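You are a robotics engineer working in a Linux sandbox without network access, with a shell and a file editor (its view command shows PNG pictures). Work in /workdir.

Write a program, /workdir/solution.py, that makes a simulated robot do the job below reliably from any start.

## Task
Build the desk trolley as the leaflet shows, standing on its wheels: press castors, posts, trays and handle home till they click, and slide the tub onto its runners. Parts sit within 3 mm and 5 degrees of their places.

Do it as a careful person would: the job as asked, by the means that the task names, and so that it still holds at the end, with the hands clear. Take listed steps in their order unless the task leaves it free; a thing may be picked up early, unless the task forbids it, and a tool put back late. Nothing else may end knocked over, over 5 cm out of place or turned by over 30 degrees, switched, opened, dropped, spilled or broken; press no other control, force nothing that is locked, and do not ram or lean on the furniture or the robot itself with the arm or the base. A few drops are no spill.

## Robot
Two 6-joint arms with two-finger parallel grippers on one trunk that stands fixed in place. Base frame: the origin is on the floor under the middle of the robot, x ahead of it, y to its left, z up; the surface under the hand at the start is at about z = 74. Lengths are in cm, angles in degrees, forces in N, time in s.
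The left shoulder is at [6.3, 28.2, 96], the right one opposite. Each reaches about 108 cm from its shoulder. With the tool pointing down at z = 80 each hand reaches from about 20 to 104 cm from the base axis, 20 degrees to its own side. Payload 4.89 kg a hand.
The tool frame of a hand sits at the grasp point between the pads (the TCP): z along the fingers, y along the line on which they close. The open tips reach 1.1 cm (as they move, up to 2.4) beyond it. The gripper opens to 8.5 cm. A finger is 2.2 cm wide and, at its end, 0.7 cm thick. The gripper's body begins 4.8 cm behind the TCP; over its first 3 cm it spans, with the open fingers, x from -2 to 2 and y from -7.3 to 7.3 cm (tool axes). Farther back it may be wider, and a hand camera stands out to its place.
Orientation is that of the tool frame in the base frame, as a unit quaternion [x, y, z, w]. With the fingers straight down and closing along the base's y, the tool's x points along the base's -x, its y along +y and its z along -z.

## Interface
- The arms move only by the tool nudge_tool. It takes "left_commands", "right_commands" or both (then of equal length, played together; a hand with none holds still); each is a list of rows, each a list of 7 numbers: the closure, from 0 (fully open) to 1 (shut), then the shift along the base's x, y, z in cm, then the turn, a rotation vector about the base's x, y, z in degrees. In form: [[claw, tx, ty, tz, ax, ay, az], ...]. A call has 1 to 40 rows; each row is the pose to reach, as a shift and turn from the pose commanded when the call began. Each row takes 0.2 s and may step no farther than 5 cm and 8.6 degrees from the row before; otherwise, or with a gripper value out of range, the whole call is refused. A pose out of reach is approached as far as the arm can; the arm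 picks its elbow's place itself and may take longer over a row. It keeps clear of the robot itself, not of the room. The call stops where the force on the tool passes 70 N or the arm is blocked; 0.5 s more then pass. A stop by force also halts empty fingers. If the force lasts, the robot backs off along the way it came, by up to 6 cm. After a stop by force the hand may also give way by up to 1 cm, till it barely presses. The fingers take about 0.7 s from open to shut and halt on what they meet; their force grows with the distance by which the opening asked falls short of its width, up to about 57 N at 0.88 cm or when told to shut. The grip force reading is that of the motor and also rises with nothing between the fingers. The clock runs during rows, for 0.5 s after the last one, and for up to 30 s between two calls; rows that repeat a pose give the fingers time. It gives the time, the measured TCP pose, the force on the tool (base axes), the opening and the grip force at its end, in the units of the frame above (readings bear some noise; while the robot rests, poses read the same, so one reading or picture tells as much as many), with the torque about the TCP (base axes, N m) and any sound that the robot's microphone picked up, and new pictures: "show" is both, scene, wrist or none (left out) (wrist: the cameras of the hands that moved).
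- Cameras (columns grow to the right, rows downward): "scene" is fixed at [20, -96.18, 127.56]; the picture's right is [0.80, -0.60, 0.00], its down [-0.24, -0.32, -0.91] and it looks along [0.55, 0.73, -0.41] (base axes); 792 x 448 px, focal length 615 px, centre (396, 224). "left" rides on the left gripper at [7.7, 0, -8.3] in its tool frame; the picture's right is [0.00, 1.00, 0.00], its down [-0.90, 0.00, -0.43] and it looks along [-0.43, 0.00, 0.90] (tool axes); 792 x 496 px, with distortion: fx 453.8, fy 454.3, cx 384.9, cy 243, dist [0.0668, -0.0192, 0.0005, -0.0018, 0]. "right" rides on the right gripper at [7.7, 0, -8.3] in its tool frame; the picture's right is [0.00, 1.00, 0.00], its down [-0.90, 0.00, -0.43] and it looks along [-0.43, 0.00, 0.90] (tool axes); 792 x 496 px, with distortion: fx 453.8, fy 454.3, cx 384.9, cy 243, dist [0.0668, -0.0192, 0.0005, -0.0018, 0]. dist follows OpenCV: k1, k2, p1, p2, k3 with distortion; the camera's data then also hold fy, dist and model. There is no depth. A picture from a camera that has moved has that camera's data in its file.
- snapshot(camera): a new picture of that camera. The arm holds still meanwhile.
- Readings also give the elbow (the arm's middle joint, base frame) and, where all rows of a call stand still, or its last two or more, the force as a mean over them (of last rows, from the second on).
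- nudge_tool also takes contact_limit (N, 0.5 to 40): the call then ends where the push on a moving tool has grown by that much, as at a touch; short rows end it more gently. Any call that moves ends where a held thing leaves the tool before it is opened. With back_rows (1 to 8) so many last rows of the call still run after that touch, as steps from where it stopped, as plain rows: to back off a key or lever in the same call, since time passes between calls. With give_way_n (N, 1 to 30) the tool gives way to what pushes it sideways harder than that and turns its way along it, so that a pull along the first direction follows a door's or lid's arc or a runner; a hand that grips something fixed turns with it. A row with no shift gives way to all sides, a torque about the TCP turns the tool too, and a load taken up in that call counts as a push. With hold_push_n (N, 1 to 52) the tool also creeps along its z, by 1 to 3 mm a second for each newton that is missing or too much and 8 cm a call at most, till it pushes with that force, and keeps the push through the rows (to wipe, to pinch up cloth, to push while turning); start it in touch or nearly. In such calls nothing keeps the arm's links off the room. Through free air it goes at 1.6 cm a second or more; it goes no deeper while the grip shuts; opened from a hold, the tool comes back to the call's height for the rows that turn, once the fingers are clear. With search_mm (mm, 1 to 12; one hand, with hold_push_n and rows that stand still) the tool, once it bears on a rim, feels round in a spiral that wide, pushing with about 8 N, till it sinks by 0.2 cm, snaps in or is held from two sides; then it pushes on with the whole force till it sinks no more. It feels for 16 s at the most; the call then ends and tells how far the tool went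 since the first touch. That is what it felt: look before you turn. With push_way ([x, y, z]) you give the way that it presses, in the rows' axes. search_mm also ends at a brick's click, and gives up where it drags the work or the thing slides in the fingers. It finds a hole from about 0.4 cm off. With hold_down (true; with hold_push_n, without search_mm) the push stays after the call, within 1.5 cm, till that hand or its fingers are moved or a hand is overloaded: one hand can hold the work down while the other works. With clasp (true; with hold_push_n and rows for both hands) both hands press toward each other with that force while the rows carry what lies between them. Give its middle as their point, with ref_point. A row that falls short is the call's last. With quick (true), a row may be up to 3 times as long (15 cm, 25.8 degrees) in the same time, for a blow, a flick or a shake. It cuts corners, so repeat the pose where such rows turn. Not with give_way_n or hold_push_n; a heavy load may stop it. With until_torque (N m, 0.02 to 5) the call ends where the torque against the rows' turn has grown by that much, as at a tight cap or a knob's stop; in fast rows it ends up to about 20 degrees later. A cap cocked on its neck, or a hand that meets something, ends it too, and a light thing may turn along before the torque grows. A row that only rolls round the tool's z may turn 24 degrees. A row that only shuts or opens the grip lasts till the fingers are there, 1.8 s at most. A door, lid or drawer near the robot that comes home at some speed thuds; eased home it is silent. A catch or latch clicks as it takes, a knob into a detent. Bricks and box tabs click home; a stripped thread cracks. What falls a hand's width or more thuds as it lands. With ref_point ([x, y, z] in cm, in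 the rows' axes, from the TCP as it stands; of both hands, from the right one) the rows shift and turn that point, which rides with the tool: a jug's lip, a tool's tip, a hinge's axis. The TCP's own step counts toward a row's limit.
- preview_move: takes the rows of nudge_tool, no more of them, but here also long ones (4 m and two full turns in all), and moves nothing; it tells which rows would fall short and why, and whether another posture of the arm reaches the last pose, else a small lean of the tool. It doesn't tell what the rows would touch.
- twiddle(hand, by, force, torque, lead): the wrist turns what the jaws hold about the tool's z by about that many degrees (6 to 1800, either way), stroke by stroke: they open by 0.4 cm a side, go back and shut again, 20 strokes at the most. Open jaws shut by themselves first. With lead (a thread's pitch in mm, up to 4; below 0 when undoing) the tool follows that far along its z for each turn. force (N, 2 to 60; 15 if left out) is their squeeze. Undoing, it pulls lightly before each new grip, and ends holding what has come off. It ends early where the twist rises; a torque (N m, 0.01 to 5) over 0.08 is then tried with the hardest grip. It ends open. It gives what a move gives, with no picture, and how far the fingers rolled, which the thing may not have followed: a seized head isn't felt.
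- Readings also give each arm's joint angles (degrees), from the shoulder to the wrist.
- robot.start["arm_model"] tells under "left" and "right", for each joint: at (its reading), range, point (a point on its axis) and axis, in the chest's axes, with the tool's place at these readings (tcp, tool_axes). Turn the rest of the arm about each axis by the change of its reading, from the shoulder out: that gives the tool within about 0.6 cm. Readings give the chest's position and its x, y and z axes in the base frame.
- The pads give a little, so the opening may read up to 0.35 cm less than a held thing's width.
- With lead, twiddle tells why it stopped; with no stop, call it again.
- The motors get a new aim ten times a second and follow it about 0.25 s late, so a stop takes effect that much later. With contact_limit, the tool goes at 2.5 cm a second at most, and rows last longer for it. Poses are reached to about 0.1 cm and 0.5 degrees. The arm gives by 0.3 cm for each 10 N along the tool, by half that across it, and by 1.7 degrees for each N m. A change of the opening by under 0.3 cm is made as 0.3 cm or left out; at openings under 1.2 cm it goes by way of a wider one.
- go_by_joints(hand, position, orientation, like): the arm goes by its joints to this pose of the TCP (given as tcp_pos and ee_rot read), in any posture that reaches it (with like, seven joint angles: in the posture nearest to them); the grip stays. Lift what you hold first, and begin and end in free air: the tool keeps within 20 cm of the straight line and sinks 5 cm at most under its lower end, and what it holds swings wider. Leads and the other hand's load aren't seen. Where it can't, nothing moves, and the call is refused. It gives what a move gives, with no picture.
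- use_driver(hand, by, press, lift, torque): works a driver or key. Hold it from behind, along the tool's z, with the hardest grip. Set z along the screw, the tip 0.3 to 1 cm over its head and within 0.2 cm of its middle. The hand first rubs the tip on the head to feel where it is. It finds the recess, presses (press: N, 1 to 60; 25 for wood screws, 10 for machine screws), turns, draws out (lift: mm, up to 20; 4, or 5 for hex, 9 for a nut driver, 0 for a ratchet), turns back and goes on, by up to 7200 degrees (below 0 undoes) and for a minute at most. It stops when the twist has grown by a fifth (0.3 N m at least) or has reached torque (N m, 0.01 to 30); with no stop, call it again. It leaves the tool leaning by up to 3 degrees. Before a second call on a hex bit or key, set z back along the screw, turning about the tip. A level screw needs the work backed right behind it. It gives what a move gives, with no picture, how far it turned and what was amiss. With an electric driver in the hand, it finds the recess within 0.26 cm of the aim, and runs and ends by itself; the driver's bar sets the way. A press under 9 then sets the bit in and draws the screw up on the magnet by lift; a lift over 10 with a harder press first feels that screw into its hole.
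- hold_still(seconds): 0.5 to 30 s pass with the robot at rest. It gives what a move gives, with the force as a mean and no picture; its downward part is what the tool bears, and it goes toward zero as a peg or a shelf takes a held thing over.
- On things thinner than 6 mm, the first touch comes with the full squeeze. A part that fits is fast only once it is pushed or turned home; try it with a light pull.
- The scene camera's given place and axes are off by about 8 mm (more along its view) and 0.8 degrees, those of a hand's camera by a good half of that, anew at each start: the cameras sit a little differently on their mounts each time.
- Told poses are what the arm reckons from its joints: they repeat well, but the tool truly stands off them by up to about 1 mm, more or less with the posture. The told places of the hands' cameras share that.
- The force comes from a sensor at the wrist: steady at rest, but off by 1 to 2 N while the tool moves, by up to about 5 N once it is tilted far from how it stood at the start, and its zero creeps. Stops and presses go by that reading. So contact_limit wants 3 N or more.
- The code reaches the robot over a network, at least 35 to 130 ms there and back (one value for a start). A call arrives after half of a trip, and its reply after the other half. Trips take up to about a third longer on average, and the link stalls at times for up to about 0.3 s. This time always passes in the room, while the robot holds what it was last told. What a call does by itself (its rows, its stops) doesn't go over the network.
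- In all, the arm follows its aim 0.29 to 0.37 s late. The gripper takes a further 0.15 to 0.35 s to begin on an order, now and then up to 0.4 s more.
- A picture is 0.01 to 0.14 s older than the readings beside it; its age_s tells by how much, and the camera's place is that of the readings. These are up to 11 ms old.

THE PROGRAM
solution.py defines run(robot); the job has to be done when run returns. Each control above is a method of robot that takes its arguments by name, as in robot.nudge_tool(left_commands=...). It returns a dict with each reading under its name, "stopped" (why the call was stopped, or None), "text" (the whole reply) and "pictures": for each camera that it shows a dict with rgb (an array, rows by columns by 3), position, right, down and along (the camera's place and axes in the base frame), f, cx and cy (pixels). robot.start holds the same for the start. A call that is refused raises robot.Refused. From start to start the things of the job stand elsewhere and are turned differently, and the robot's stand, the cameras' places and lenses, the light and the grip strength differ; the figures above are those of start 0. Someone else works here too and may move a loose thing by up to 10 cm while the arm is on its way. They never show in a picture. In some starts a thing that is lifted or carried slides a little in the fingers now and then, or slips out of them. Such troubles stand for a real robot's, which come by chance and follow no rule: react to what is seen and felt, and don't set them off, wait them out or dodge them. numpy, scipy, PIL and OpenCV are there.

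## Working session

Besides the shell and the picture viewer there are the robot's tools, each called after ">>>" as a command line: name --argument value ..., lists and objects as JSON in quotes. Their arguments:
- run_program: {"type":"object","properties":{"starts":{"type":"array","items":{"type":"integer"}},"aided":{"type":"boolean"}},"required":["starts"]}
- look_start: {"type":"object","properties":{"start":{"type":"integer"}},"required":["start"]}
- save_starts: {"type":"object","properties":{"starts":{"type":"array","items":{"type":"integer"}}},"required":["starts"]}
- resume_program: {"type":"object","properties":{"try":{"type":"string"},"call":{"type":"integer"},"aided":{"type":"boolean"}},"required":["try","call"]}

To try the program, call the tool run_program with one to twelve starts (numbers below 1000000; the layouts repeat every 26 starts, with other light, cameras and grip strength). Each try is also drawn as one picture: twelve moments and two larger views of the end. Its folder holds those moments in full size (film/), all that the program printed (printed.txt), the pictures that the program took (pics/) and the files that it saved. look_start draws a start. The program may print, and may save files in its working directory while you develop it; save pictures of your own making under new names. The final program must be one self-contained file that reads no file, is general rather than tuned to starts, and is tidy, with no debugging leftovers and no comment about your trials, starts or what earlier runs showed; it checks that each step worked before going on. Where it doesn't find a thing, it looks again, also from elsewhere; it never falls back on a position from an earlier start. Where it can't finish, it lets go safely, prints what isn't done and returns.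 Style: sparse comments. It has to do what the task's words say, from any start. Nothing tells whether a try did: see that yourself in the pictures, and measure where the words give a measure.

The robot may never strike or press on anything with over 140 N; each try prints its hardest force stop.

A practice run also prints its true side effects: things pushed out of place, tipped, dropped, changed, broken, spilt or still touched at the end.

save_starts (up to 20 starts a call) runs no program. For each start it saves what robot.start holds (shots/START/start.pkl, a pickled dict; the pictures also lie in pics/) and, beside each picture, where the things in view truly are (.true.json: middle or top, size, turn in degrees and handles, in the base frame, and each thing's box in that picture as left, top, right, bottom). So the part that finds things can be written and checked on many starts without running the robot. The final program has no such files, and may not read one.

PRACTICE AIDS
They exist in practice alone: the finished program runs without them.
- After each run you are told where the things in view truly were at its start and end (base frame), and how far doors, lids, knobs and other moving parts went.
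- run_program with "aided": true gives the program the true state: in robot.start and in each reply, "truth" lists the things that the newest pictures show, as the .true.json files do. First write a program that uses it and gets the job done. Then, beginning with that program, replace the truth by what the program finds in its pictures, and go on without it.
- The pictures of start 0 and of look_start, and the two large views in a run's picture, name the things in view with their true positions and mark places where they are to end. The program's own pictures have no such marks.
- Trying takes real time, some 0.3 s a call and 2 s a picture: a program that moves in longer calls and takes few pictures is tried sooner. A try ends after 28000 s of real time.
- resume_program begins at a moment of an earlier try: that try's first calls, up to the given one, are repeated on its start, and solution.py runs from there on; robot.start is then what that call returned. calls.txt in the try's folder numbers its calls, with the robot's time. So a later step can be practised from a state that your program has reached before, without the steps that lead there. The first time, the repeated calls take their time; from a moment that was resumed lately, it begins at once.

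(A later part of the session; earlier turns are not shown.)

```bash
cd /workdir; awk 'length>120 {print FILENAME":"FNR":"length": "$0}' src/*.py; grep -n "on_plane" -r src dev tmp/*.py | head
```

```text
src/a_geom.py:119:129:     return [pose(cv2.Rodrigues(t * swing)[0] @ A[:3, :3], A[:3, 3] + t * (B[:3, 3] - A[:3, 3])) for t in np.arange(1, n + 1) / n]
src/b_shape.py:79:129:             found += [(*((a + b) / 2 + t * unit(b - a)), r) for t in np.linspace(-inner, inner, 1 + int(np.ceil(2 * inner / r)))]
src/b_shape.py:91:121:             cos = ((ra + (rb - ra) * up / np.linalg.norm(b - a, axis=1)) / (np.linalg.norm(off, axis=1) + 1e-9))[:, None]
src/c_kin.py:72:125:             T[:, :3, :3] = Rotation.from_rotvec(t * np.radians(turn_vector(B[:3, :3] @ A[:3, :3].T))).as_matrix() @ A[:3, :3]
src/d_vision.py:123:125:     """How the picture changes across the shape's edges, by half pixels. With colours, only its outline against that mask."""
src/d_vision.py:205:127:                     rest = list(others) + [(f.shape, f.T) for f in fits if f is not fit and view in getattr(f, "views", views)]
src/d_vision.py:269:122:     """Fits a part and the trolley to each other. All but the first views may shift a little, as the arms' readings do."""
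src/e_parts.py:81:128:             s.box((flange - 0.03) * (out - along) + under + 0.02 * Z, mouth * out + (flange - 0.03) * along + top - 0.02 * Z, 0)
src/e_parts.py:83:131:             for size, z, inward, r in ((flange, top, -Z - out, 0.08), (flange, under, Z - out, 0.08), (mouth, top, out - Z, 0.05)):
src/f_robot.py:5:121: KNUCKLES = np.array([(0, 5.7, -8.5, 1.2), (0, -5.7, -8.5, 1.2), (0, 0, -12.8, 4.0), (0, 0, -9, 4.0), (8, 0, -9.8, -2.2)])
src/f_robot.py:137:121:                 row = np.concatenate([[arm.claw], T[:3, 3] - arm.aim[:3, 3], turn_vector(T[:3, :3] @ arm.aim[:3, :3].T)])
src/f_robot.py:199:122:         """How near the arm comes to the things, for each pose; -99 where it can't be had. With no width: as it is now."""
src/f_robot.py:258:129:             wanted = lambda ends: np.minimum(2.0, np.minimum(*(np.clip(c, -1, 2) - 0.25 + 0.12 * d for c, d in zip(ends, near))))
src/g_find.py:47:121:     free = (x > table.edge - 0.4) & (y > table.sides[0] + 1) & (y < table.sides[1] - 1) & (x < min(table.edge + 55, 114))
src/g_find.py:199:121:     return [resting(tray.shape, T @ side) for T in ends for side in (UPSIDE_DOWN, np.eye(4))[:1 + (tray.name != "base")]]
src/g_find.py:288:127:             left, middle, right = (cv2.filter2D(edge, -1, line / line.sum(), borderType=cv2.BORDER_CONSTANT) for line in lines)
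src/g_find.py:322:123:     rows = [(z * Z, 0 * Z, STEEL, 2.0) for z in (-0.9, -0.6, -0.3, 0.15)] + [(z * Z, 0 * Z, DARK, 2.0) for z in (0.6, 0.9)]
src/g_find.py:380:136:     chosen = distinct([castor_at(CASTOR_RESTS[k], centres[scores[k].argmax()]) for k in np.argsort(-scores.max(1))[:80]], 5, np.inf, 25)
src/h_look.py:123:129:             spots += search(views, trolley, body[::2], trolley.middle[:2], 22, spun([side[:3, :3]], 5)[:36], (0,), 2, trays, 0.6)
src/i_grasp.py:44:126:             for grasp in fan((POST - below) * Z, turn(Z, spin) @ Y, (30, 20, 40, 50, 58), (0, 0.8, 1.6, 2.3), 2.0, 3.6, cost)]
src/i_grasp.py:52:124:             for z in (4, 2.3, 5.8, 0.9, 7.4, -0.2, 8.6) for lean in (0, 20, -20, 40, -40, 55) if -0.3 < z - lean / 50 < 8.7]
src/i_grasp.py:56:121:     return fan(np.array(point), closing, (10, -5, 25, -20, 35, -35, 45), (1.7, 2.1, 2.5), WALL, 3.0, cost, fussy=1 / 120)
src/i_grasp.py:67:128:             for grasp in fan(BAR + y * Y, turn(Y, roll) @ X, leans, depths, 1.58, 3.4, abs(y) / 8, turn(Y, roll) @ -Z, 1 / 120)]
src/i_grasp.py:72:125:     return [grasp for side in (np.eye(3), MIRROR) for spot, width in ((LEG[0] - 0.6 * Z, 2.02), ((LEG[1] + LEG[2]) / 2, 1.6))
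src/i_grasp.py:88:130:     return [Grasp(jaws(point - (0.7 + 1.1 * abs(np.sin(np.radians(lean)))) * way, turn(Z, spin) @ Y, lean, fingertip(width), way),
src/i_grasp.py:96:124:     return [Grasp(inv(post.T) @ jaws(post.middle + by * along + 0.2 * way + (1.7 + 1.1 * abs(np.sin(np.radians(lean)))) * Z,
src/i_grasp.py:105:129:         yield jaws(1.4 * Z - TUB_WALL * way - 1.1 * (cos * way + sin * Z), side * way[1], 0, fingertip(4.5), sin * way - cos * Z)
src/i_grasp.py:111:121:           "tub": [grasp for k in (1, -1) for x in (0, 2, -2) for grasp in wall_grasps((x, k * 5.9, 2.4), Y, abs(x) / 6)]}
src/i_grasp.py:138:129:                     room = self.clearance(arm, poses + [shifted(T, up * Z) for up in (1.5, 4)], things, grasp.opening, 1.0).min()
src/i_grasp.py:201:126:         spread = [0.3, 0.3, 0.1, 1, 1, 3] if thing.name == "castor" or self.other(arm).load else [0.4, 0.4, 0.08, 0.3, 0.3, 2]
src/i_grasp.py:236:127:         """Poses for the load on free spots of the table, the easiest first. A post lies or stands, the rest lies as before."""
src/i_grasp.py:251:122:             cost += apart(tools[0], arm.T)[1] / 300 + np.maximum(4.5 - gap, 0) ** 2 / 5 + self.whim * self.random.random()
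src/i_grasp.py:270:129:         fits = lambda grasp: min((giving.distance(apply(T, balls[:, :3]), 3) - balls[:, 3]).min() for T in grasp.run_up(grasp.T))
src/i_grasp.py:271:132:         plans = [self.choose(thing, [grasp], goals, [taker], held=True) for grasp in grasps if grasp.cost < 0.4 and fits(grasp) > 1]
src/i_grasp.py:274:130:         places[:, :3, 3] = self.random.uniform((self.table.edge + 10, -45, 84), (self.table.edge + 22, 30, 112), (len(places), 3))
src/i_grasp.py:317:138:         found = lambda by: refit(views, fit.at(swung(thing.T, turn(arm.T[:3, 1], by), apply(thing.T, pivot))), bodies(self.things, thing))
src/j_job.py:48:132:         thing = min(strays or self.parts(name), key=lambda thing: effort(thing) + math.dist(thing.middle, self.trolley.middle) / 40)
src/j_job.py:72:126:         apron = Thing("apron", Shape().box((self.table.edge - 8, -99, TABLE - 1), (self.table.edge, 99, TABLE), 0), np.eye(4))
src/j_job.py:91:128:         if not (self.upright and thing.middle[2] < TABLE + 4 and self.move_trolley(lambda T: gap(self.trolley, T) > now + 2.5)):
src/j_job.py:105:123:                 if self.rub(post, rubs(post, way), straight(post.T, shifted(post.T, 1.8 * way), 0.3) if rolling else path):
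src/j_job.py:162:128:         """Dips the load into its seat; where it meets the rim, again a little aside. Wide parts tilt, so they get less push."""
src/j_job.py:187:121:         """Presses a point of a seated part with the shut fingertips; with holds, the other hand steadies the trolley."""
src/j_job.py:284:124:         seen = lambda: adjust([self.look(arm)], [self.trolley.fit(LYING)], FINE, others=bodies(self.things, self.trolley)).T
src/j_job.py:411:141:         sites = [(abs(dx - depths[0]) / 5 + abs(dy) / 20 + abs(yaw) / 25, flat(self.table.edge + dx, y + dy, TABLE + WHEELS_HIGH, end + yaw))
src/j_job.py:412:125:                  for dx in depths for dy in (0, -3, 3, -6, 6, -10, 10) for yaw in (0, 10, -10, 20, -20) for end in (90, -90)]
src/j_job.py:469:129:         lane = Thing("lane", Shape().box((self.table.edge, y - 13, TABLE), (self.table.edge + 60, y + 13, TABLE + 9)), np.eye(4))
src/j_job.py:490:129:         return self.carry_base([Grasp(self.deck @ grasp.T, WALL, grasp.opening, grasp.cost) for grasp in GRASPS["shelf"]], sites)
src/j_job.py:568:126:         return [f"{count} x {name}" for name, count in self.wanted.items() if count] + ["pushing the tub in"] * bool(self.tub)
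src/d_vision.py:84:    def on_plane(self, uv, z):
dev/e7.py:15:    col=v.label[:,385]; rows=np.nonzero(col==BLUE)[0]; print('edge',v.on_plane([(385,rows.min())],74))
tmp/sol_058.py:431:    def on_plane(self, uv, z):
tmp/t2.py:3:b=v.on_plane([(509,275)],74)[0]; print(b)
tmp/t2.py:6:print(v.on_plane([(580,256),(553,236)],74))
tmp/t2.py:9:print(vs[3].on_plane([f(0,(1569-1473,112)),f(0,(1803-1473,126))],74), vs[7].on_plane([f(0,(1651-1473,444-308))],74), vs[6].on_plane([f(0,(1319-982,443-308)),f(0,(1295-982,374-308))],74))
```

```bash
cd /workdir; cat src/j_job.py
```

```text
# ---------------------------------------------------------------- the job

HARDEST = 52
DEPTH = 1.1
TOP = pose(None, 2 * TIER * Z)
HANDLE_SEAT = shifted(TOP, (CORNERS[0, 0], 0, RIM))
TUB_HOME = shifted(TOP, -(TUB_HANGS + TUB_RIM) * Z)
BAR_GRASPS = bar_grasps((0, 15, -15, 30, -30, 45, -45), (0, 20, -20, 35, -35), (0, 1.5, -1.5), (1.0, 1.7))
END_GRASPS = wall_grasps((WALL / 2 - WALL_X, 0, 2 * TIER + 1.4), X)


def holding_grasps(side):
    """For the hand that steadies the trolley: by a long wall of its top, by its end or by its handle."""
    walls = [grasp for x in (0, 2.5, -2.5, 5, -5)
             for grasp in wall_grasps((x, side[1] * (WALL_Y - WALL / 2), 2 * TIER + 1.4), Y, abs(x) / 25)]
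    bar = [Grasp(HANDLE_SEAT @ grasp.T, grasp.width, grasp.opening, grasp.cost + 0.6) for grasp in BAR_GRASPS]
    return walls + END_GRASPS + bar


def grasps_away_from(seat):
    """By the walls of the tray that has this seat at a corner."""
    return [Grasp(shifted(grasp.T, (seat[2, 3] - RIM) * Z), WALL, grasp.opening, grasp.cost)
            for grasp in GRASPS["shelf"] if math.dist(grasp.T[:2, 3], seat[:2, 3]) > 12]


def both_ways(seat):
    return [(0.0, seat @ flat(0, 0, 0, yaw)) for yaw in (0, 180)]


class Builder(Handler):
    """Puts the trolley together. A seat is a part's pose in the trolley's axes, once it is home."""

    def __init__(self, robot):
        super().__init__(robot)
        self.tub, self.tub_off = None, 0.0
        self.unloaded = np.zeros(3)

    def goals(self, seats):
        return [(cost, self.trolley.T @ seat) for cost, seat in seats]

    def fetch(self, name, seats, grasps=None, avoid=()):
        """Takes up a loose part so that it can go into one of the seats; gives the arm and that seat."""
        if not self.parts(name):
            raise Trouble(f"no {name} is in view")
        plan_for = lambda thing, *skip: self.choose(thing, grasps or GRASPS[name], self.goals(seats), None, avoid, skip)
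        effort = lambda thing: (plan_for(thing) or Plan(100 - bool(self.any_grasp(thing)))).cost
        strays = [thing for thing in self.parts(name) if name == "post" and not racked(thing) and not self.whim]
        thing = min(strays or self.parts(name), key=lambda thing: effort(thing) + math.dist(thing.middle, self.trolley.middle) / 40)
        for _ in range(6):
            self.inspect(thing)
            plan = plan_for(thing)
            if plan:
                self.pick(plan.arm, thing, plan.grasp)
                if plan.grasp.swings:
                    plan.arm.hold, plan.arm.swing = inv(plan.hold), -19.0
                return plan.arm, seats[plan.goal][1]
            plan = self.any_grasp(thing)
            if not plan:
                self.make_room(thing)
                continue
            self.pick(plan.arm, thing, plan.grasp)
            if name == "handle":
                if not self.choose(thing, grasps, self.goals(seats), [self.other(plan.arm)], held=True):
                    plan = self.hand_over(plan.arm, GRASPS[name])
                plan = self.hand_over(plan.arm, grasps, self.goals(seats))
                return plan.arm, seats[plan.goal][1]
            self.put_aside(plan.arm, serves=lambda T: getattr(plan_for(new_part(name, T), thing), "cost", np.inf) < 4)
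        raise Trouble(f"the {name} can't be gripped as it has to be")

    def any_grasp(self, thing, skip=(), extra=()):
        """A grasp with which the thing can also be put down again."""
        apron = Thing("apron", Shape().box((self.table.edge - 8, -99, TABLE - 1), (self.table.edge, 99, TABLE), 0), np.eye(4))
        return self.choose(thing, GRASPS[thing.name], extra=[apron, *extra], skip=skip)

    def make_room(self, thing):
        """Moves the thing, or a neighbour that keeps the fingers from it."""
        if thing.name == "post" and abs(thing.T[2, 2]) < 0.18 and self.coax(thing):
            return
        gap = lambda other, T: room_for(other, [T], [thing], 9)[0]
        near = [other for other in self.parts() + [self.trolley] * (not self.upright) if other is not thing]
        near = sorted(near, key=lambda other: gap(other, other.T))[:3]
        zone = Thing("zone", Shape().box(thing.bounds[0] - 1.5, thing.bounds[1] + 1.5), thing.T)
        for skip in [[other] for other in near] + [near[:2], near]:
            freed = lambda *moved: getattr(self.any_grasp(thing, skip, moved), "cost", np.inf) < 3
            for other in skip if freed() else ():
                if other is self.trolley:
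                    return self.drag(self.way_off(thing))
                if self.any_grasp(other):
                    return self.clear_away(other, zone, lambda T: freed(new_part(other.name, T)))
        now = gap(self.trolley, self.trolley.T)
        if not (self.upright and thing.middle[2] < TABLE + 4 and self.move_trolley(lambda T: gap(self.trolley, T) > now + 2.5)):
            raise Trouble(f"the {thing.name} can't be gripped where it lies")

    def coax(self, post):
        """Slides or rolls a lying post toward where it can be gripped; tells whether it found a way."""
        along = unit(post.T[:3, 2] * (1, 1, 0))
        rolls, slides = ([(far, k * way) for far in fars for k in (1, -1)]
                         for fars, way in (((1.5, 3), np.cross(Z, along)), ((2, 4, 6, 9), along)))
        for far, way in rolls + slides:
            path = straight(post.T, shifted(post.T, far * way), 0.5)
            moved = new_part("post", path[-1])
            free = room_for(post, [shifted(T, 0.3 * Z) for T in path[1:]], self.things[1:]).min() > -0.25
            if free and moved.middle[0] > self.table.edge + 3 and self.any_grasp(moved, [post]):
                rolling = abs(way @ along) < 0.5
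                if self.rub(post, rubs(post, way), straight(post.T, shifted(post.T, 1.8 * way), 0.3) if rolling else path):
                    post.T = shifted(post.T, -0.9 * way * rolling)
                    return True
        return False

    def clear_away(self, part, zone, serves=None):
        self.inspect(part)
        plan = self.any_grasp(part)
        if not plan:
            raise Trouble(f"the {part.name} is in the way")
        self.pick(plan.arm, part, plan.grasp)
        self.put_aside(plan.arm, [zone], serves)

    def tool_for(self, arm, seat):
        return self.trolley.T @ seat @ inv(arm.hold)

    def bring(self, arm, seat, offset, spots=(0.3 * Z,)):
        """Holds the load off its seat by offset, with the load and the trolley measured there."""
        self.travel(arm, shifted(self.tool_for(arm, seat), offset + 1.2 * unit(offset)))
        for _ in range(3):
            before = self.tool_for(arm, seat)
            self.measure(arm, (self.trolley.T @ seat)[:3, 3] + spots, 1 if arm.load.name in ("castor", "post") else 2)
            far, bent = apart(before, self.tool_for(arm, seat))
            if far > 2.5 or bent > 12:
                self.travel(arm, shifted(self.tool_for(arm, seat), offset + 1.2 * unit(offset)))
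            elif not self.settle(arm, shifted(self.tool_for(arm, seat), offset), 5):
                break
            elif far < 0.5 and bent < 3:
                return
        raise Trouble(f"the {arm.load.name} didn't come to its place")

    def insert(self, arm, seat):
        """Lowers the load into its seat as far as it goes freely; gives the tool's pose for when it is home."""
        for _ in range(4):
            self.bring(arm, seat, (DEPTH + 1.0) * Z)
            self.make_way(arm, [shifted(self.tool_for(arm, seat), -2 * Z)])
            self.unloaded, self.snapped = arm.force, False
            if (self.thread if arm.grasp.swings else self.probe)(arm, seat):
                return self.tool_for(arm, seat)
            self.shift(arm, 1.5 * Z)
            wedged = (arm.force - self.unloaded)[2] < -1.4
            if wedged:
                self.slide(arm, shifted(self.tool_for(arm, seat), 0.15 * Z), 0.3, 12)
                return self.tool_for(arm, seat)
        raise Trouble(f"the {arm.load.name} doesn't go into its place")

    def thread(self, arm, seat):
        """Sets the tip of a hanging castor in its hole, then brings the stem upright."""
        goal, home = self.tool_for(arm, seat), self.trolley.T @ seat
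        tip = apply(home @ about_axle(arm.swing), -STEM * Z) - apply(home, -STEM * Z)
        self.settle(arm, shifted(goal, (DEPTH + 0.4) * Z - tip))
        for by in ((DEPTH - 0.2) * Z - tip, (DEPTH - 0.4) * Z, 0.15 * Z):
            if not self.slide(arm, shifted(goal, by), 0.3, 5):
                break
        return arm.T[2, 3] - goal[2, 3] < 0.5

    def probe(self, arm, seat):
        """Dips the load into its seat; where it meets the rim, again a little aside. Wide parts tilt, so they get less push."""
        goal, first = self.tool_for(arm, seat), self.random.uniform(0, 360)
        low, step = (0.3, 0.14) if arm.load.name == "post" else (0.65, 0.09)
        for aside in [0 * X] + [turn(Z, first + 60 * k) @ (step * X) for k in range(6)]:
            over, dipped = (shifted(goal, aside + height * Z) for height in (DEPTH + 0.45, low))
            up = shifted(arm.aim, max(over[2, 3] - arm.aim[2, 3], 0) * Z)
            self.follow(arm, [up, up, over, over, *straight(over, dipped, 0.2), dipped], contact_limit=20)
            if arm.T[2, 3] - goal[2, 3] < 0.9:
                if arm.load.name == "post":
                    return True
                self.slide(arm, shifted(goal, aside + 0.15 * Z), 0.2, 8)
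                if arm.T[2, 3] - goal[2, 3] < 0.36:
                    return True
        return False

    def press(self, arm, floor, way=-Z):
        """Pushes on step by step till a click is heard, but not below floor; tells whether it was."""
        for _ in range(14):
            if self.snapped or (arm.force - self.unloaded)[2] > HARDEST or arm.T[2, 3] < floor:
                break
            self.shift(arm, 0.35 * way)
        self.relax(arm)
        return self.snapped

    def poke(self, thing, point, holds=None):
        """Presses a point of a seated part with the shut fingertips; with holds, the other hand steadies the trolley."""
        plan = self.choose(thing, touches(point, 0.0))
        if not plan:
            raise Trouble(f"the {thing.name} can't be reached to press it")
        arm, place = plan.arm, inv(self.trolley.T) @ thing.T
        if holds:
            avoid = [part for by in (0, 6) for part in arm.things(backed(thing.T @ plan.grasp.T, by), 0.0)]
            with contextlib.suppress(Trouble):
                self.steady(self.other(arm), holds, avoid)
            thing.T = self.trolley.T @ place
        self.approach(arm, thing, plan.grasp, [0.2, 0.2, 0.05, 0.1, 0.1, 1])
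        self.unloaded, self.snapped = arm.force, False
        done = self.press(arm, arm.T[2, 3] - 1.6)
        self.shift(arm, 6 * Z)
        if self.other(arm).grasp:
            self.let_go(self.other(arm))
        if not done:
            raise Trouble(f"the {thing.name} didn't click home")

    def attach(self, thing, seat):
        shape = Shape().add(self.trolley.shape, np.zeros(3))
        if thing.name == "castor":
            shape.add(SWIVEL, seat[:3, 3] - SWIVEL.rods[0][1])
            self.wheel_seats.append(seat)
        else:
            shape.add(thing.shape, seat[:3, 3])
        if thing.name == "top":
            self.trolley.T = self.trolley.T @ pose(seat[:3, :3])
        self.trolley.reshape(shape)
        self.things.remove(thing)
        self.wanted[thing.name] -= 1

    def seated(self, name, seats):
        """The part that lies loose in one of the seats, and that seat."""
        marks = {"handle": CORNERS[:2] * Y, "post": [0 * Z, 4 * Z]}.get(name, CORNERS)
        for thing, (_, seat) in itertools.product(self.parts(name), seats):
            if np.linalg.norm(apply(thing.T, marks) - apply(self.trolley.T @ seat, marks), axis=1).max() < 1.15:
                return thing, seat

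    def lay_in(self, name, seats, grasps=None):
        """Lays a part into one of the seats, and looks whether it lies there."""
        arm, seat = self.fetch(name, seats, grasps)
        thing = arm.load
        self.insert(arm, seat)
        self.relax(arm)
        self.let_go(arm)
        P = apply(thing.T, thing.core[::1 + len(thing.core) // 12])
        views = [self.watch(self.other(arm), P, thing)]
        views.append(self.watch(arm, P, thing, [views[0].eye]))
        self.trolley.T = self.levelled(self.trolley.T)
        fits = register(views, [thing.fit([0.3, 0.3, 0.3, 4, 4, 2]), self.trolley.fit(STANDING)])
        thing.T, self.trolley.T = (fit.T for fit in fits)
        if min(fit.score for fit in fits) < TRUSTED or not self.seated(name, seats):
            raise Trouble(f"the {name} doesn't lie in its seat")
        return thing, seat

    def mount_castor(self, corner):
        outward = heading(np.sign(corner))
        seats = [(abs(by) / 60, flat(*corner[:2], -STUB, outward + by) @ UPSIDE_DOWN) for by in range(-165, 181, 15)]
        arm, seat = self.fetch("castor", seats)
        for _ in range(3):
            goal = self.insert(arm, seat)
            if self.press(arm, goal[2, 3] - 0.35):
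                castor = arm.load
                self.let_go(arm)
                return self.attach(castor, seat)
            self.shift(arm, 3 * Z)
        raise Trouble("the castor didn't click home")

    def mount_post(self, corner, tier):
        """A trolley that has rolled may have a wheel turned inward, and tips under the push unless it is held."""
        seats = [(0.0, flat(*corner[:2], tier * TIER + RIM, spin)) for spin in range(0, 360, 15)]
        post, seat = self.seated("post", seats) or (None, None)
        done = False
        if not post:
            arm, seat = self.fetch("post", seats, POST_GRASPS)
            post, goal = arm.load, self.insert(arm, seat)
            done = self.press(arm, np.inf if self.rolled else goal[2, 3] - 0.5)
            self.let_go(arm)
            post.T = self.trolley.T @ seat
        if not done:
            self.poke(post, POST * Z, grasps_away_from(seat))
        self.attach(post, seat)

    def mount_tray(self, name, tier):
        seats = both_ways(pose(None, tier * TIER * Z))
        if name == "top":
            seats = [(2.0 * ((self.trolley.T @ seat)[1, 0] > 0), seat) for _, seat in seats]
        tray, seat = self.seated(name, seats) or self.lay_in(name, seats)
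        self.poke(tray, FLOOR * Z)
        self.attach(tray, seat)

    def steady(self, arm, grasps, avoid):
        """Takes hold of the trolley's top, clear of what the other arm is going to do; follows how that shifts it."""
        plan = self.choose(self.trolley, grasps, arms=[arm], extra=avoid)
        if not plan:
            raise Trouble("the trolley can't be held")
        seen = lambda: adjust([self.look(arm)], [self.trolley.fit(LYING)], FINE, others=bodies(self.things, self.trolley)).T
        measured = self.trolley.T
        self.approach(arm, self.trolley, plan.grasp, STANDING)
        self.trolley.T = before = seen()
        self.close(arm, self.trolley, plan.grasp)
        self.trolley.T = seen() @ inv(before) @ (measured if apart(measured, before)[0] < 0.6 else before)

    def mount_handle(self):
        seats = [(0.0, HANDLE_SEAT)]
        handle, seat = self.seated("handle", seats) or self.lay_in("handle", seats, BAR_GRASPS)
        outward = self.trolley.T[:3, 0]
        arm = self.left if outward[1] > 0 else self.right
        for inward in (0.4, 0.25, 0.55):
            plan = self.choose(handle, bar_grasps((0, 15), (10, 0, -10, 25), (0,), (1.0,)), arms=[arm])
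            if not plan:
                break
            if not self.other(arm).grasp:
                self.steady(self.other(arm), END_GRASPS, arm.things(handle.T @ plan.grasp.T, 3.4))
            self.seize(arm, handle, plan.grasp, [0.3, 0.3, 0.1, 2, 2, 1])
            self.unloaded, self.snapped = arm.force, False
            start = arm.aim
            done = self.press(arm, arm.T[2, 3] - 1.0, -Z - inward * outward)
            self.slide(arm, start)
            self.let_go(arm)
            if done:
                self.let_go(self.other(arm))
                return self.attach(handle, seat)
        raise Trouble("the handle didn't click home")

    def enter(self, arm, seat, out):
        """Slides the tub's flange into the runners, one corner ahead for more play; tells whether they bear it."""
        goal, axes = self.tool_for(arm, seat), self.trolley.T[:3, :3]
        square = shifted(goal, 7.2 * axes @ out)
        skew = swung(square, turn(Z, -5 * out[1]), apply(self.trolley.T, 6.6 * X + 6.2 * out))
        stops = [shifted(T, axes @ (x * X - depth * out)) for T, x, depth in
                 ((skew, -0.25, -1.1), (skew, -0.25, 0.55), (skew, 0.2, 0.55), (square, 0.2, 0.6), (square, 0, 1.2))]
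        self.settle(arm, stops[0], 5)
        if not (all(self.slide(arm, T, 0.25, 4) for T in stops[1:]) and self.slide(arm, goal, 0.8, 8)):
            return False
        self.pause()
        self.unloaded = arm.force
        for _ in range(5):
            self.shift(arm, -0.2 * Z)
            self.pause()
            if (arm.force - self.unloaded)[2] > 1.2:
                return self.slide(arm, shifted(goal, -0.3 * Z))
        self.slide(arm, goal)
        return False

    def hang_tub(self):
        """Slides the tub onto its runners as far as the fingers can hold it."""
        out = Y * -np.sign(self.trolley.T[0, 1])
        away = lambda by: by * self.trolley.T[:3, :3] @ out
        plan = self.choose(self.trolley, holding_grasps(-out), arms=[self.left])
        avoid = [Thing(thing.name, thing.shape, shifted(thing.T, away(by) - 3 * Y)) for by in (0, -10)
                 for thing in (self.left.things(self.trolley.T @ plan.grasp.T, 3.0) if plan else ())]
        arm, seat = self.fetch("tub", both_ways(shifted(TUB_HOME, 5.2 * out + 0.25 * Z)), avoid=avoid)
        tub, holder = arm.load, self.other(arm)
        grip = arm.T[:3, 3] + 1.2 * arm.T[:3, 2]
        arm.hold = inv(arm.T) @ swung(tub.T, turn(np.cross(Z, tub.middle - grip), TUB_SAG), grip)
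        for _ in range(2):  # held by its thin rim, the tub sags slowly till it comes to rest
            self.pause(24)
        mouth = [x * self.trolley.T[:3, 0] + away(2) + z * Z for x in (-9, 9) for z in (-5, 5)]
        for _ in range(4):
            self.bring(arm, seat, away(9.0), mouth)
            self.steady(holder, holding_grasps(-out), arm.things(self.tool_for(arm, seat), 3.0) + arm.things())
            if self.enter(arm, seat, out):
                break
            self.shift(arm, away(9.5 - (arm.T - self.tool_for(arm, seat))[:3, 3] @ away(1)), 1.0)
            self.let_go(holder)
        else:
            raise Trouble("the tub doesn't go onto its runners")
        arm.grasp = Grasp(arm.grasp.T, WALL, 1.8)
        self.let_go(arm)
        self.tub, self.tub_off = tub, 5.2 * out[1]
        tub.name, self.wanted["tub"] = "hanging tub", 0

    def locate_tub(self, arm):
        """Finds how far the tub hangs from the middle of its runners."""
        tub, views = self.tub, []
        tub.T = self.trolley.T @ shifted(TUB_HOME, self.tub_off * Y)
        front = -5.9 * np.sign(tub.T[0, 1])
        P, ahead = apply(tub.T, [(x, front, z) for x in (-5.9, 5.9) for z in (0.5, 3.3)]), apply(tub.T, 6 * front * Y)
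        for _ in range(2):
            views.append(self.watch(arm, P, tub, [ahead] + [view.eye for view in views], (64, 75, 84), (24, 30, 36)))
        self.trolley.T = refit(views, self.trolley.fit(STANDING), [tub.body]).T
        tub.T = self.trolley.T @ shifted(TUB_HOME, self.tub_off * Y)
        sliding = Fit(tub_shape(0.1), tub.T, [0.03, 0.5, 0.03, 0.1, 0.1, 0.2], axes=tub.T[:3, :3])
        fits = register(views, [sliding, self.trolley.fit(STANDING)], pinned=0)
        if min(fit.score for fit in fits) < TRUSTED:
            raise Trouble("the tub doesn't hang on its runners")
        tub.T, self.trolley.T = (fit.T for fit in fits)
        self.tub_off = (inv(self.trolley.T) @ tub.T)[1, 3]

    def push_tub(self):
        """Pushes the tub to the middle of its runners with the fingertips, while the other hand holds the trolley."""
        free = [arm for arm in self.arms if not arm.grasp]
        arm = min(free, key=lambda arm: math.dist(arm.T[:3, 3], self.tub.middle))
        for _ in range(5):
            self.locate_tub(arm)
            if abs(self.tub_off) < 0.26:
                self.tub = None
                return
            way = -np.sign(self.tub_off) * Y
            along = self.trolley.T[:3, :3] @ way
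            for tool in nudges(way):
                end = self.trolley.T @ shifted(TUB_HOME, -0.05 * way) @ tool
                start = shifted(end, -(abs(self.tub_off) + 2.5) * along)
                if self.clearance(arm, straight(start, end, 1.0), self.around(arm, [self.tub]), 4.5).min() > 0.2:
                    break
            else:
                raise Trouble("the tub can't be reached to push it")
            if not self.other(arm).grasp:
                self.steady(self.other(arm), holding_grasps(way), arm.things(start, 4.5) + arm.things(end, 4.5))
            self.spread(arm, 4.5)
            self.travel(arm, start)
            self.settle(arm, start)
            self.slide(arm, end, 0.4, 8)
            self.pause()
            self.tub_off = -way[1] * min((end - arm.T)[:3, 3] @ along + 0.05, abs(self.tub_off))
            self.tub.T = self.trolley.T @ shifted(TUB_HOME, self.tub_off * Y)
            self.shift(arm, -4 * along, 2.0)
        raise Trouble("the tub is not in the middle of its runners")

    def sites(self, depths):
        """Places for the trolley to stand on, so far from the table's edge; the first depth is the best."""
        y = self.trolley.T[1, 3]
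        sites = [(abs(dx - depths[0]) / 5 + abs(dy) / 20 + abs(yaw) / 25, flat(self.table.edge + dx, y + dy, TABLE + WHEELS_HIGH, end + yaw))
                 for dx in depths for dy in (0, -3, 3, -6, 6, -10, 10) for yaw in (0, 10, -10, 20, -20) for end in (90, -90)]
        room = room_for(self.trolley, [T for _, T in sites], self.things[1:], 4)
        return [(cost + (4 - gap) / 3, T) for (cost, T), gap in zip(sites, room) if gap > 0.8]

    def way_off(self, thing):
        """A short free way for the base that takes it off the thing."""
        start, others, ways = self.trolley.T, self.things[1:], []
        least = min(room_for(self.trolley, [start], others)[0], 0.5) - 0.05
        for far, way in itertools.product((2, 3.5, 5, 7), range(0, 360, 15)):
            path = straight(start, shifted(start, turn(Z, way) @ (far * X)), 1.0)
            if path[-1][0, 3] > self.table.edge + 10 and room_for(self.trolley, path, others, 1).min() > least:
                gaps = [room_for(self.trolley, path[-1:], things, 4)[0] for things in ([thing], self.parts())]
                ways.append((gaps[0] + gaps[1] / 2 - far / 10, path))
        if not ways:
            raise Trouble("the base is hemmed in")
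        return max(ways, key=lambda way: way[0])[1]

    def way_to_edge(self, things):
        """The freest way for the base to where a long side overhangs the table's edge."""
        start, ways = self.trolley.T, []
        square = turn(Z, -wrap(heading(start[:3, 0]) - 90, 180)) @ start[:3, :3]
        for dy, first in itertools.product((0, 1, -1, 2, -2, 4, -4, 6, -6, 9, -9), (0, 0.5, 1)):
            end = pose(square, (self.table.edge + WALL_Y - 3.5, start[1, 3] + dy, start[2, 3]))
            via = pose(square, start[:3, 3] + first * dy * Y)
            path = [T for a, b in ((start, via), (via, end)) for T in straight(a, b, 1.0)]
            ways.append((min(room_for(self.trolley, path[1:], things).min(), 1.5) - abs(dy) / 40, path))
        return max(ways, key=lambda way: way[0])

    def rub(self, thing, grasps, path):
        """Draws a thing along the path under the fingertips; gives the arm, if one can reach it."""
        plan = self.choose(thing, grasps, [(0.0, path[-1])])
        if not plan:
            return None
        arm = plan.arm
        self.approach(arm, thing, plan.grasp, STANDING)
        self.unloaded = arm.force
        for _ in range(8):
            if (arm.force - self.unloaded)[2] < 7:
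                self.shift(arm, -0.25 * Z if (arm.force - self.unloaded)[2] > 2 else -0.4 * Z)
        hold = inv(thing.T) @ arm.aim
        self.follow(arm, [shifted(T, (thing.T - T)[2, 3] * Z) @ hold for T in path + path[-1:]])
        thing.T = arm.aim @ inv(hold)
        self.shift(arm, 2 * Z)
        self.slide(arm, backed(arm.aim, 5))
        return arm

    def drag(self, path):
        """Moves the upturned base."""
        arm = self.rub(self.trolley, touches(np.zeros(3), 6.0, Z), path)
        if not arm:
            raise Trouble("the base can't be reached to move it")
        self.locate_trolley(arm)

    def drag_to_edge(self):
        """Clears the base's way, and what the trolley is going to stand in front of, and drags it."""
        path = self.way_to_edge(self.holders + self.parts("shelf", "top", "tub"))[1]
        y = path[-1][1, 3]
        lane = Thing("lane", Shape().box((self.table.edge, y - 13, TABLE), (self.table.edge + 60, y + 13, TABLE + 9)), np.eye(4))
        for part in self.parts():
            if room_for(self.trolley, path, [part]).min() < 0.8 or lane.distance(part.middle[None])[0] < 0:
                self.clear_away(part, lane)
        self.drag(self.way_to_edge(self.things[1:])[1])

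    def carry_base(self, grasps, sites):
        plan = sites and self.choose(self.trolley, grasps, sites)
        if plan:
            self.pick(plan.arm, self.trolley, plan.grasp)
            inland = shifted(plan.arm.aim, (9, 0, 5))
            if not self.upright and self.route(plan.arm, inland, self.around(plan.arm))[0]:
                self.travel(plan.arm, inland)
            self.set_down(plan.arm, sites[plan.goal][1])
            self.locate_trolley(plan.arm)
        return plan

    def move_trolley(self, serves=None):
        """Lifts the trolley by its highest tray to a good site, or to the best one that serves."""
        sites = [(cost, T) for cost, T in self.sites((19, 17, 21, 15.5, 23) if serves else (19, 17, 21))
                 if apart(T, self.trolley.T)[1] < 100 and (not serves or serves(T))]
        return self.carry_base([Grasp(self.deck @ grasp.T, WALL, grasp.opening, grasp.cost) for grasp in GRASPS["shelf"]], sites)

    def mind_trolley(self):
        """Brings the trolley back if it stands too near the table's edge, too far from it, or askew."""
        depth, askew = self.trolley.T[0, 3] - self.table.edge, wrap(heading(self.trolley.T[:3, 0]) - 90, 180)
        if self.upright and not (15 < depth < 24 and abs(askew) < 30):
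            self.move_trolley()

    def turn_over(self):
        """Stands the base on its wheels, well back from the table's edge."""
        for _ in range(4):
            if not self.upright and not self.carry_base(GRASPS["base"], self.sites((13, 12, 11))):
                self.drag_to_edge()
        if not self.upright:
            raise Trouble("the base can't be turned over")
        self.mind_trolley()

    def recover(self):
        """Frees the hands, and looks at everything afresh."""
        for arm in self.arms:
            if arm.grasp and not arm.load:
                self.let_go(arm)
        for arm in self.arms:
            if arm.load:
                views, corners = [], apply(self.trolley.T, CORNERS)
                with contextlib.suppress(Trouble):
                    for _ in range(3):
                        views.append(self.watch(self.other(arm), corners, self.trolley, [view.eye for view in views],
                                                (20, 35, 50), (42, 48)))
                    self.find_trolley(views)
                self.put_aside(arm)
        if self.calibrated:
            self.take_stock(self.sweep())
            if not any(room_for(part, [part.T], [self.trolley])[0] < 0 for part in self.parts("hanging tub", *KIT)):
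                self.mind_trolley()

    def persist(self, step, *args):
        for tries in range(7):
            self.whim = max(tries - 1, 0)
            try:
                if tries:
                    self.recover()
                return step(*args)
            except Trouble as trouble:
                print(trouble)
        raise Trouble("giving up")

    def far_first(self):
        return sorted(CORNERS, key=lambda corner: -math.dist(apply(self.trolley.T, corner), self.left.shoulder))

    def build(self):
        self.persist(self.calibrate)
        for corner in self.far_first():
            self.persist(self.mount_castor, corner)
        self.persist(self.turn_over)
        for tier, tray in enumerate(("shelf", "top")):
            for corner in self.far_first():
                self.persist(self.mount_post, corner, tier)
            self.persist(self.mount_tray, tray, tier + 1)
        self.persist(self.mount_handle)
        self.persist(self.hang_tub)
        self.persist(self.push_tub)

    def withdraw(self):
        """Lets go of everything, and takes the hands away."""
        for arm in sorted(self.arms, key=lambda arm: arm.load is None):
            try:
                if arm.load:
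                    self.put_aside(arm)
            except Trouble:
                self.slide(arm, shifted(arm.aim, (TABLE - arm.load.corners()[:, 2].min()) * Z), 0.5, 5)
            if arm.grasp:
                self.let_go(arm)
        for arm in self.arms:
            with contextlib.suppress(Trouble):
                self.park(arm)

    def undone(self):
        return [f"{count} x {name}" for name, count in self.wanted.items() if count] + ["pushing the tub in"] * bool(self.tub)


def run(robot):
    builder = Builder(robot)
    try:
        builder.build()
    except Trouble:
        print("Not done:", ", ".join(builder.undone()))
    else:
        print("The trolley is built.")
    with contextlib.suppress(Trouble):
        builder.withdraw()
```

```bash
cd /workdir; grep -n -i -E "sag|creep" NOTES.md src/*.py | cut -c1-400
```

```text
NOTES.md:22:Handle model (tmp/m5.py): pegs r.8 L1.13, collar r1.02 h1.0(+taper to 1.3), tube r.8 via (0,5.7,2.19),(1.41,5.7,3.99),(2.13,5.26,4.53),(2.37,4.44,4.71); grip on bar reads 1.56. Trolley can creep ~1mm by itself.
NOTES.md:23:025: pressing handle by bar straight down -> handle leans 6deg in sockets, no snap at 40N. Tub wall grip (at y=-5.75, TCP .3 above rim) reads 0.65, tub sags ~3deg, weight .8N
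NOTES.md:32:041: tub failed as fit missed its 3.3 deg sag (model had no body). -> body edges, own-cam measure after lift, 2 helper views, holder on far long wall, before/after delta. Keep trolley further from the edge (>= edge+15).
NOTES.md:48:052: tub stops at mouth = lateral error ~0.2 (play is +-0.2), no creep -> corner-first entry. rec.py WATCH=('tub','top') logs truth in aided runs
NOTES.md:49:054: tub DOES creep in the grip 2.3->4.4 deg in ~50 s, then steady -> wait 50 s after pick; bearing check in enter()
src/e_parts.py:11:TUB_RIM, TUB_WALL, TUB_HANGS, TUB_SAG = 3.6, 5.84, 0.55, 4.3
src/j_job.py:343:        arm.hold = inv(arm.T) @ swung(tub.T, turn(np.cross(Z, tub.middle - grip), TUB_SAG), grip)
src/j_job.py:344:        for _ in range(2):  # held by its thin rim, the tub sags slowly till it comes to rest
```

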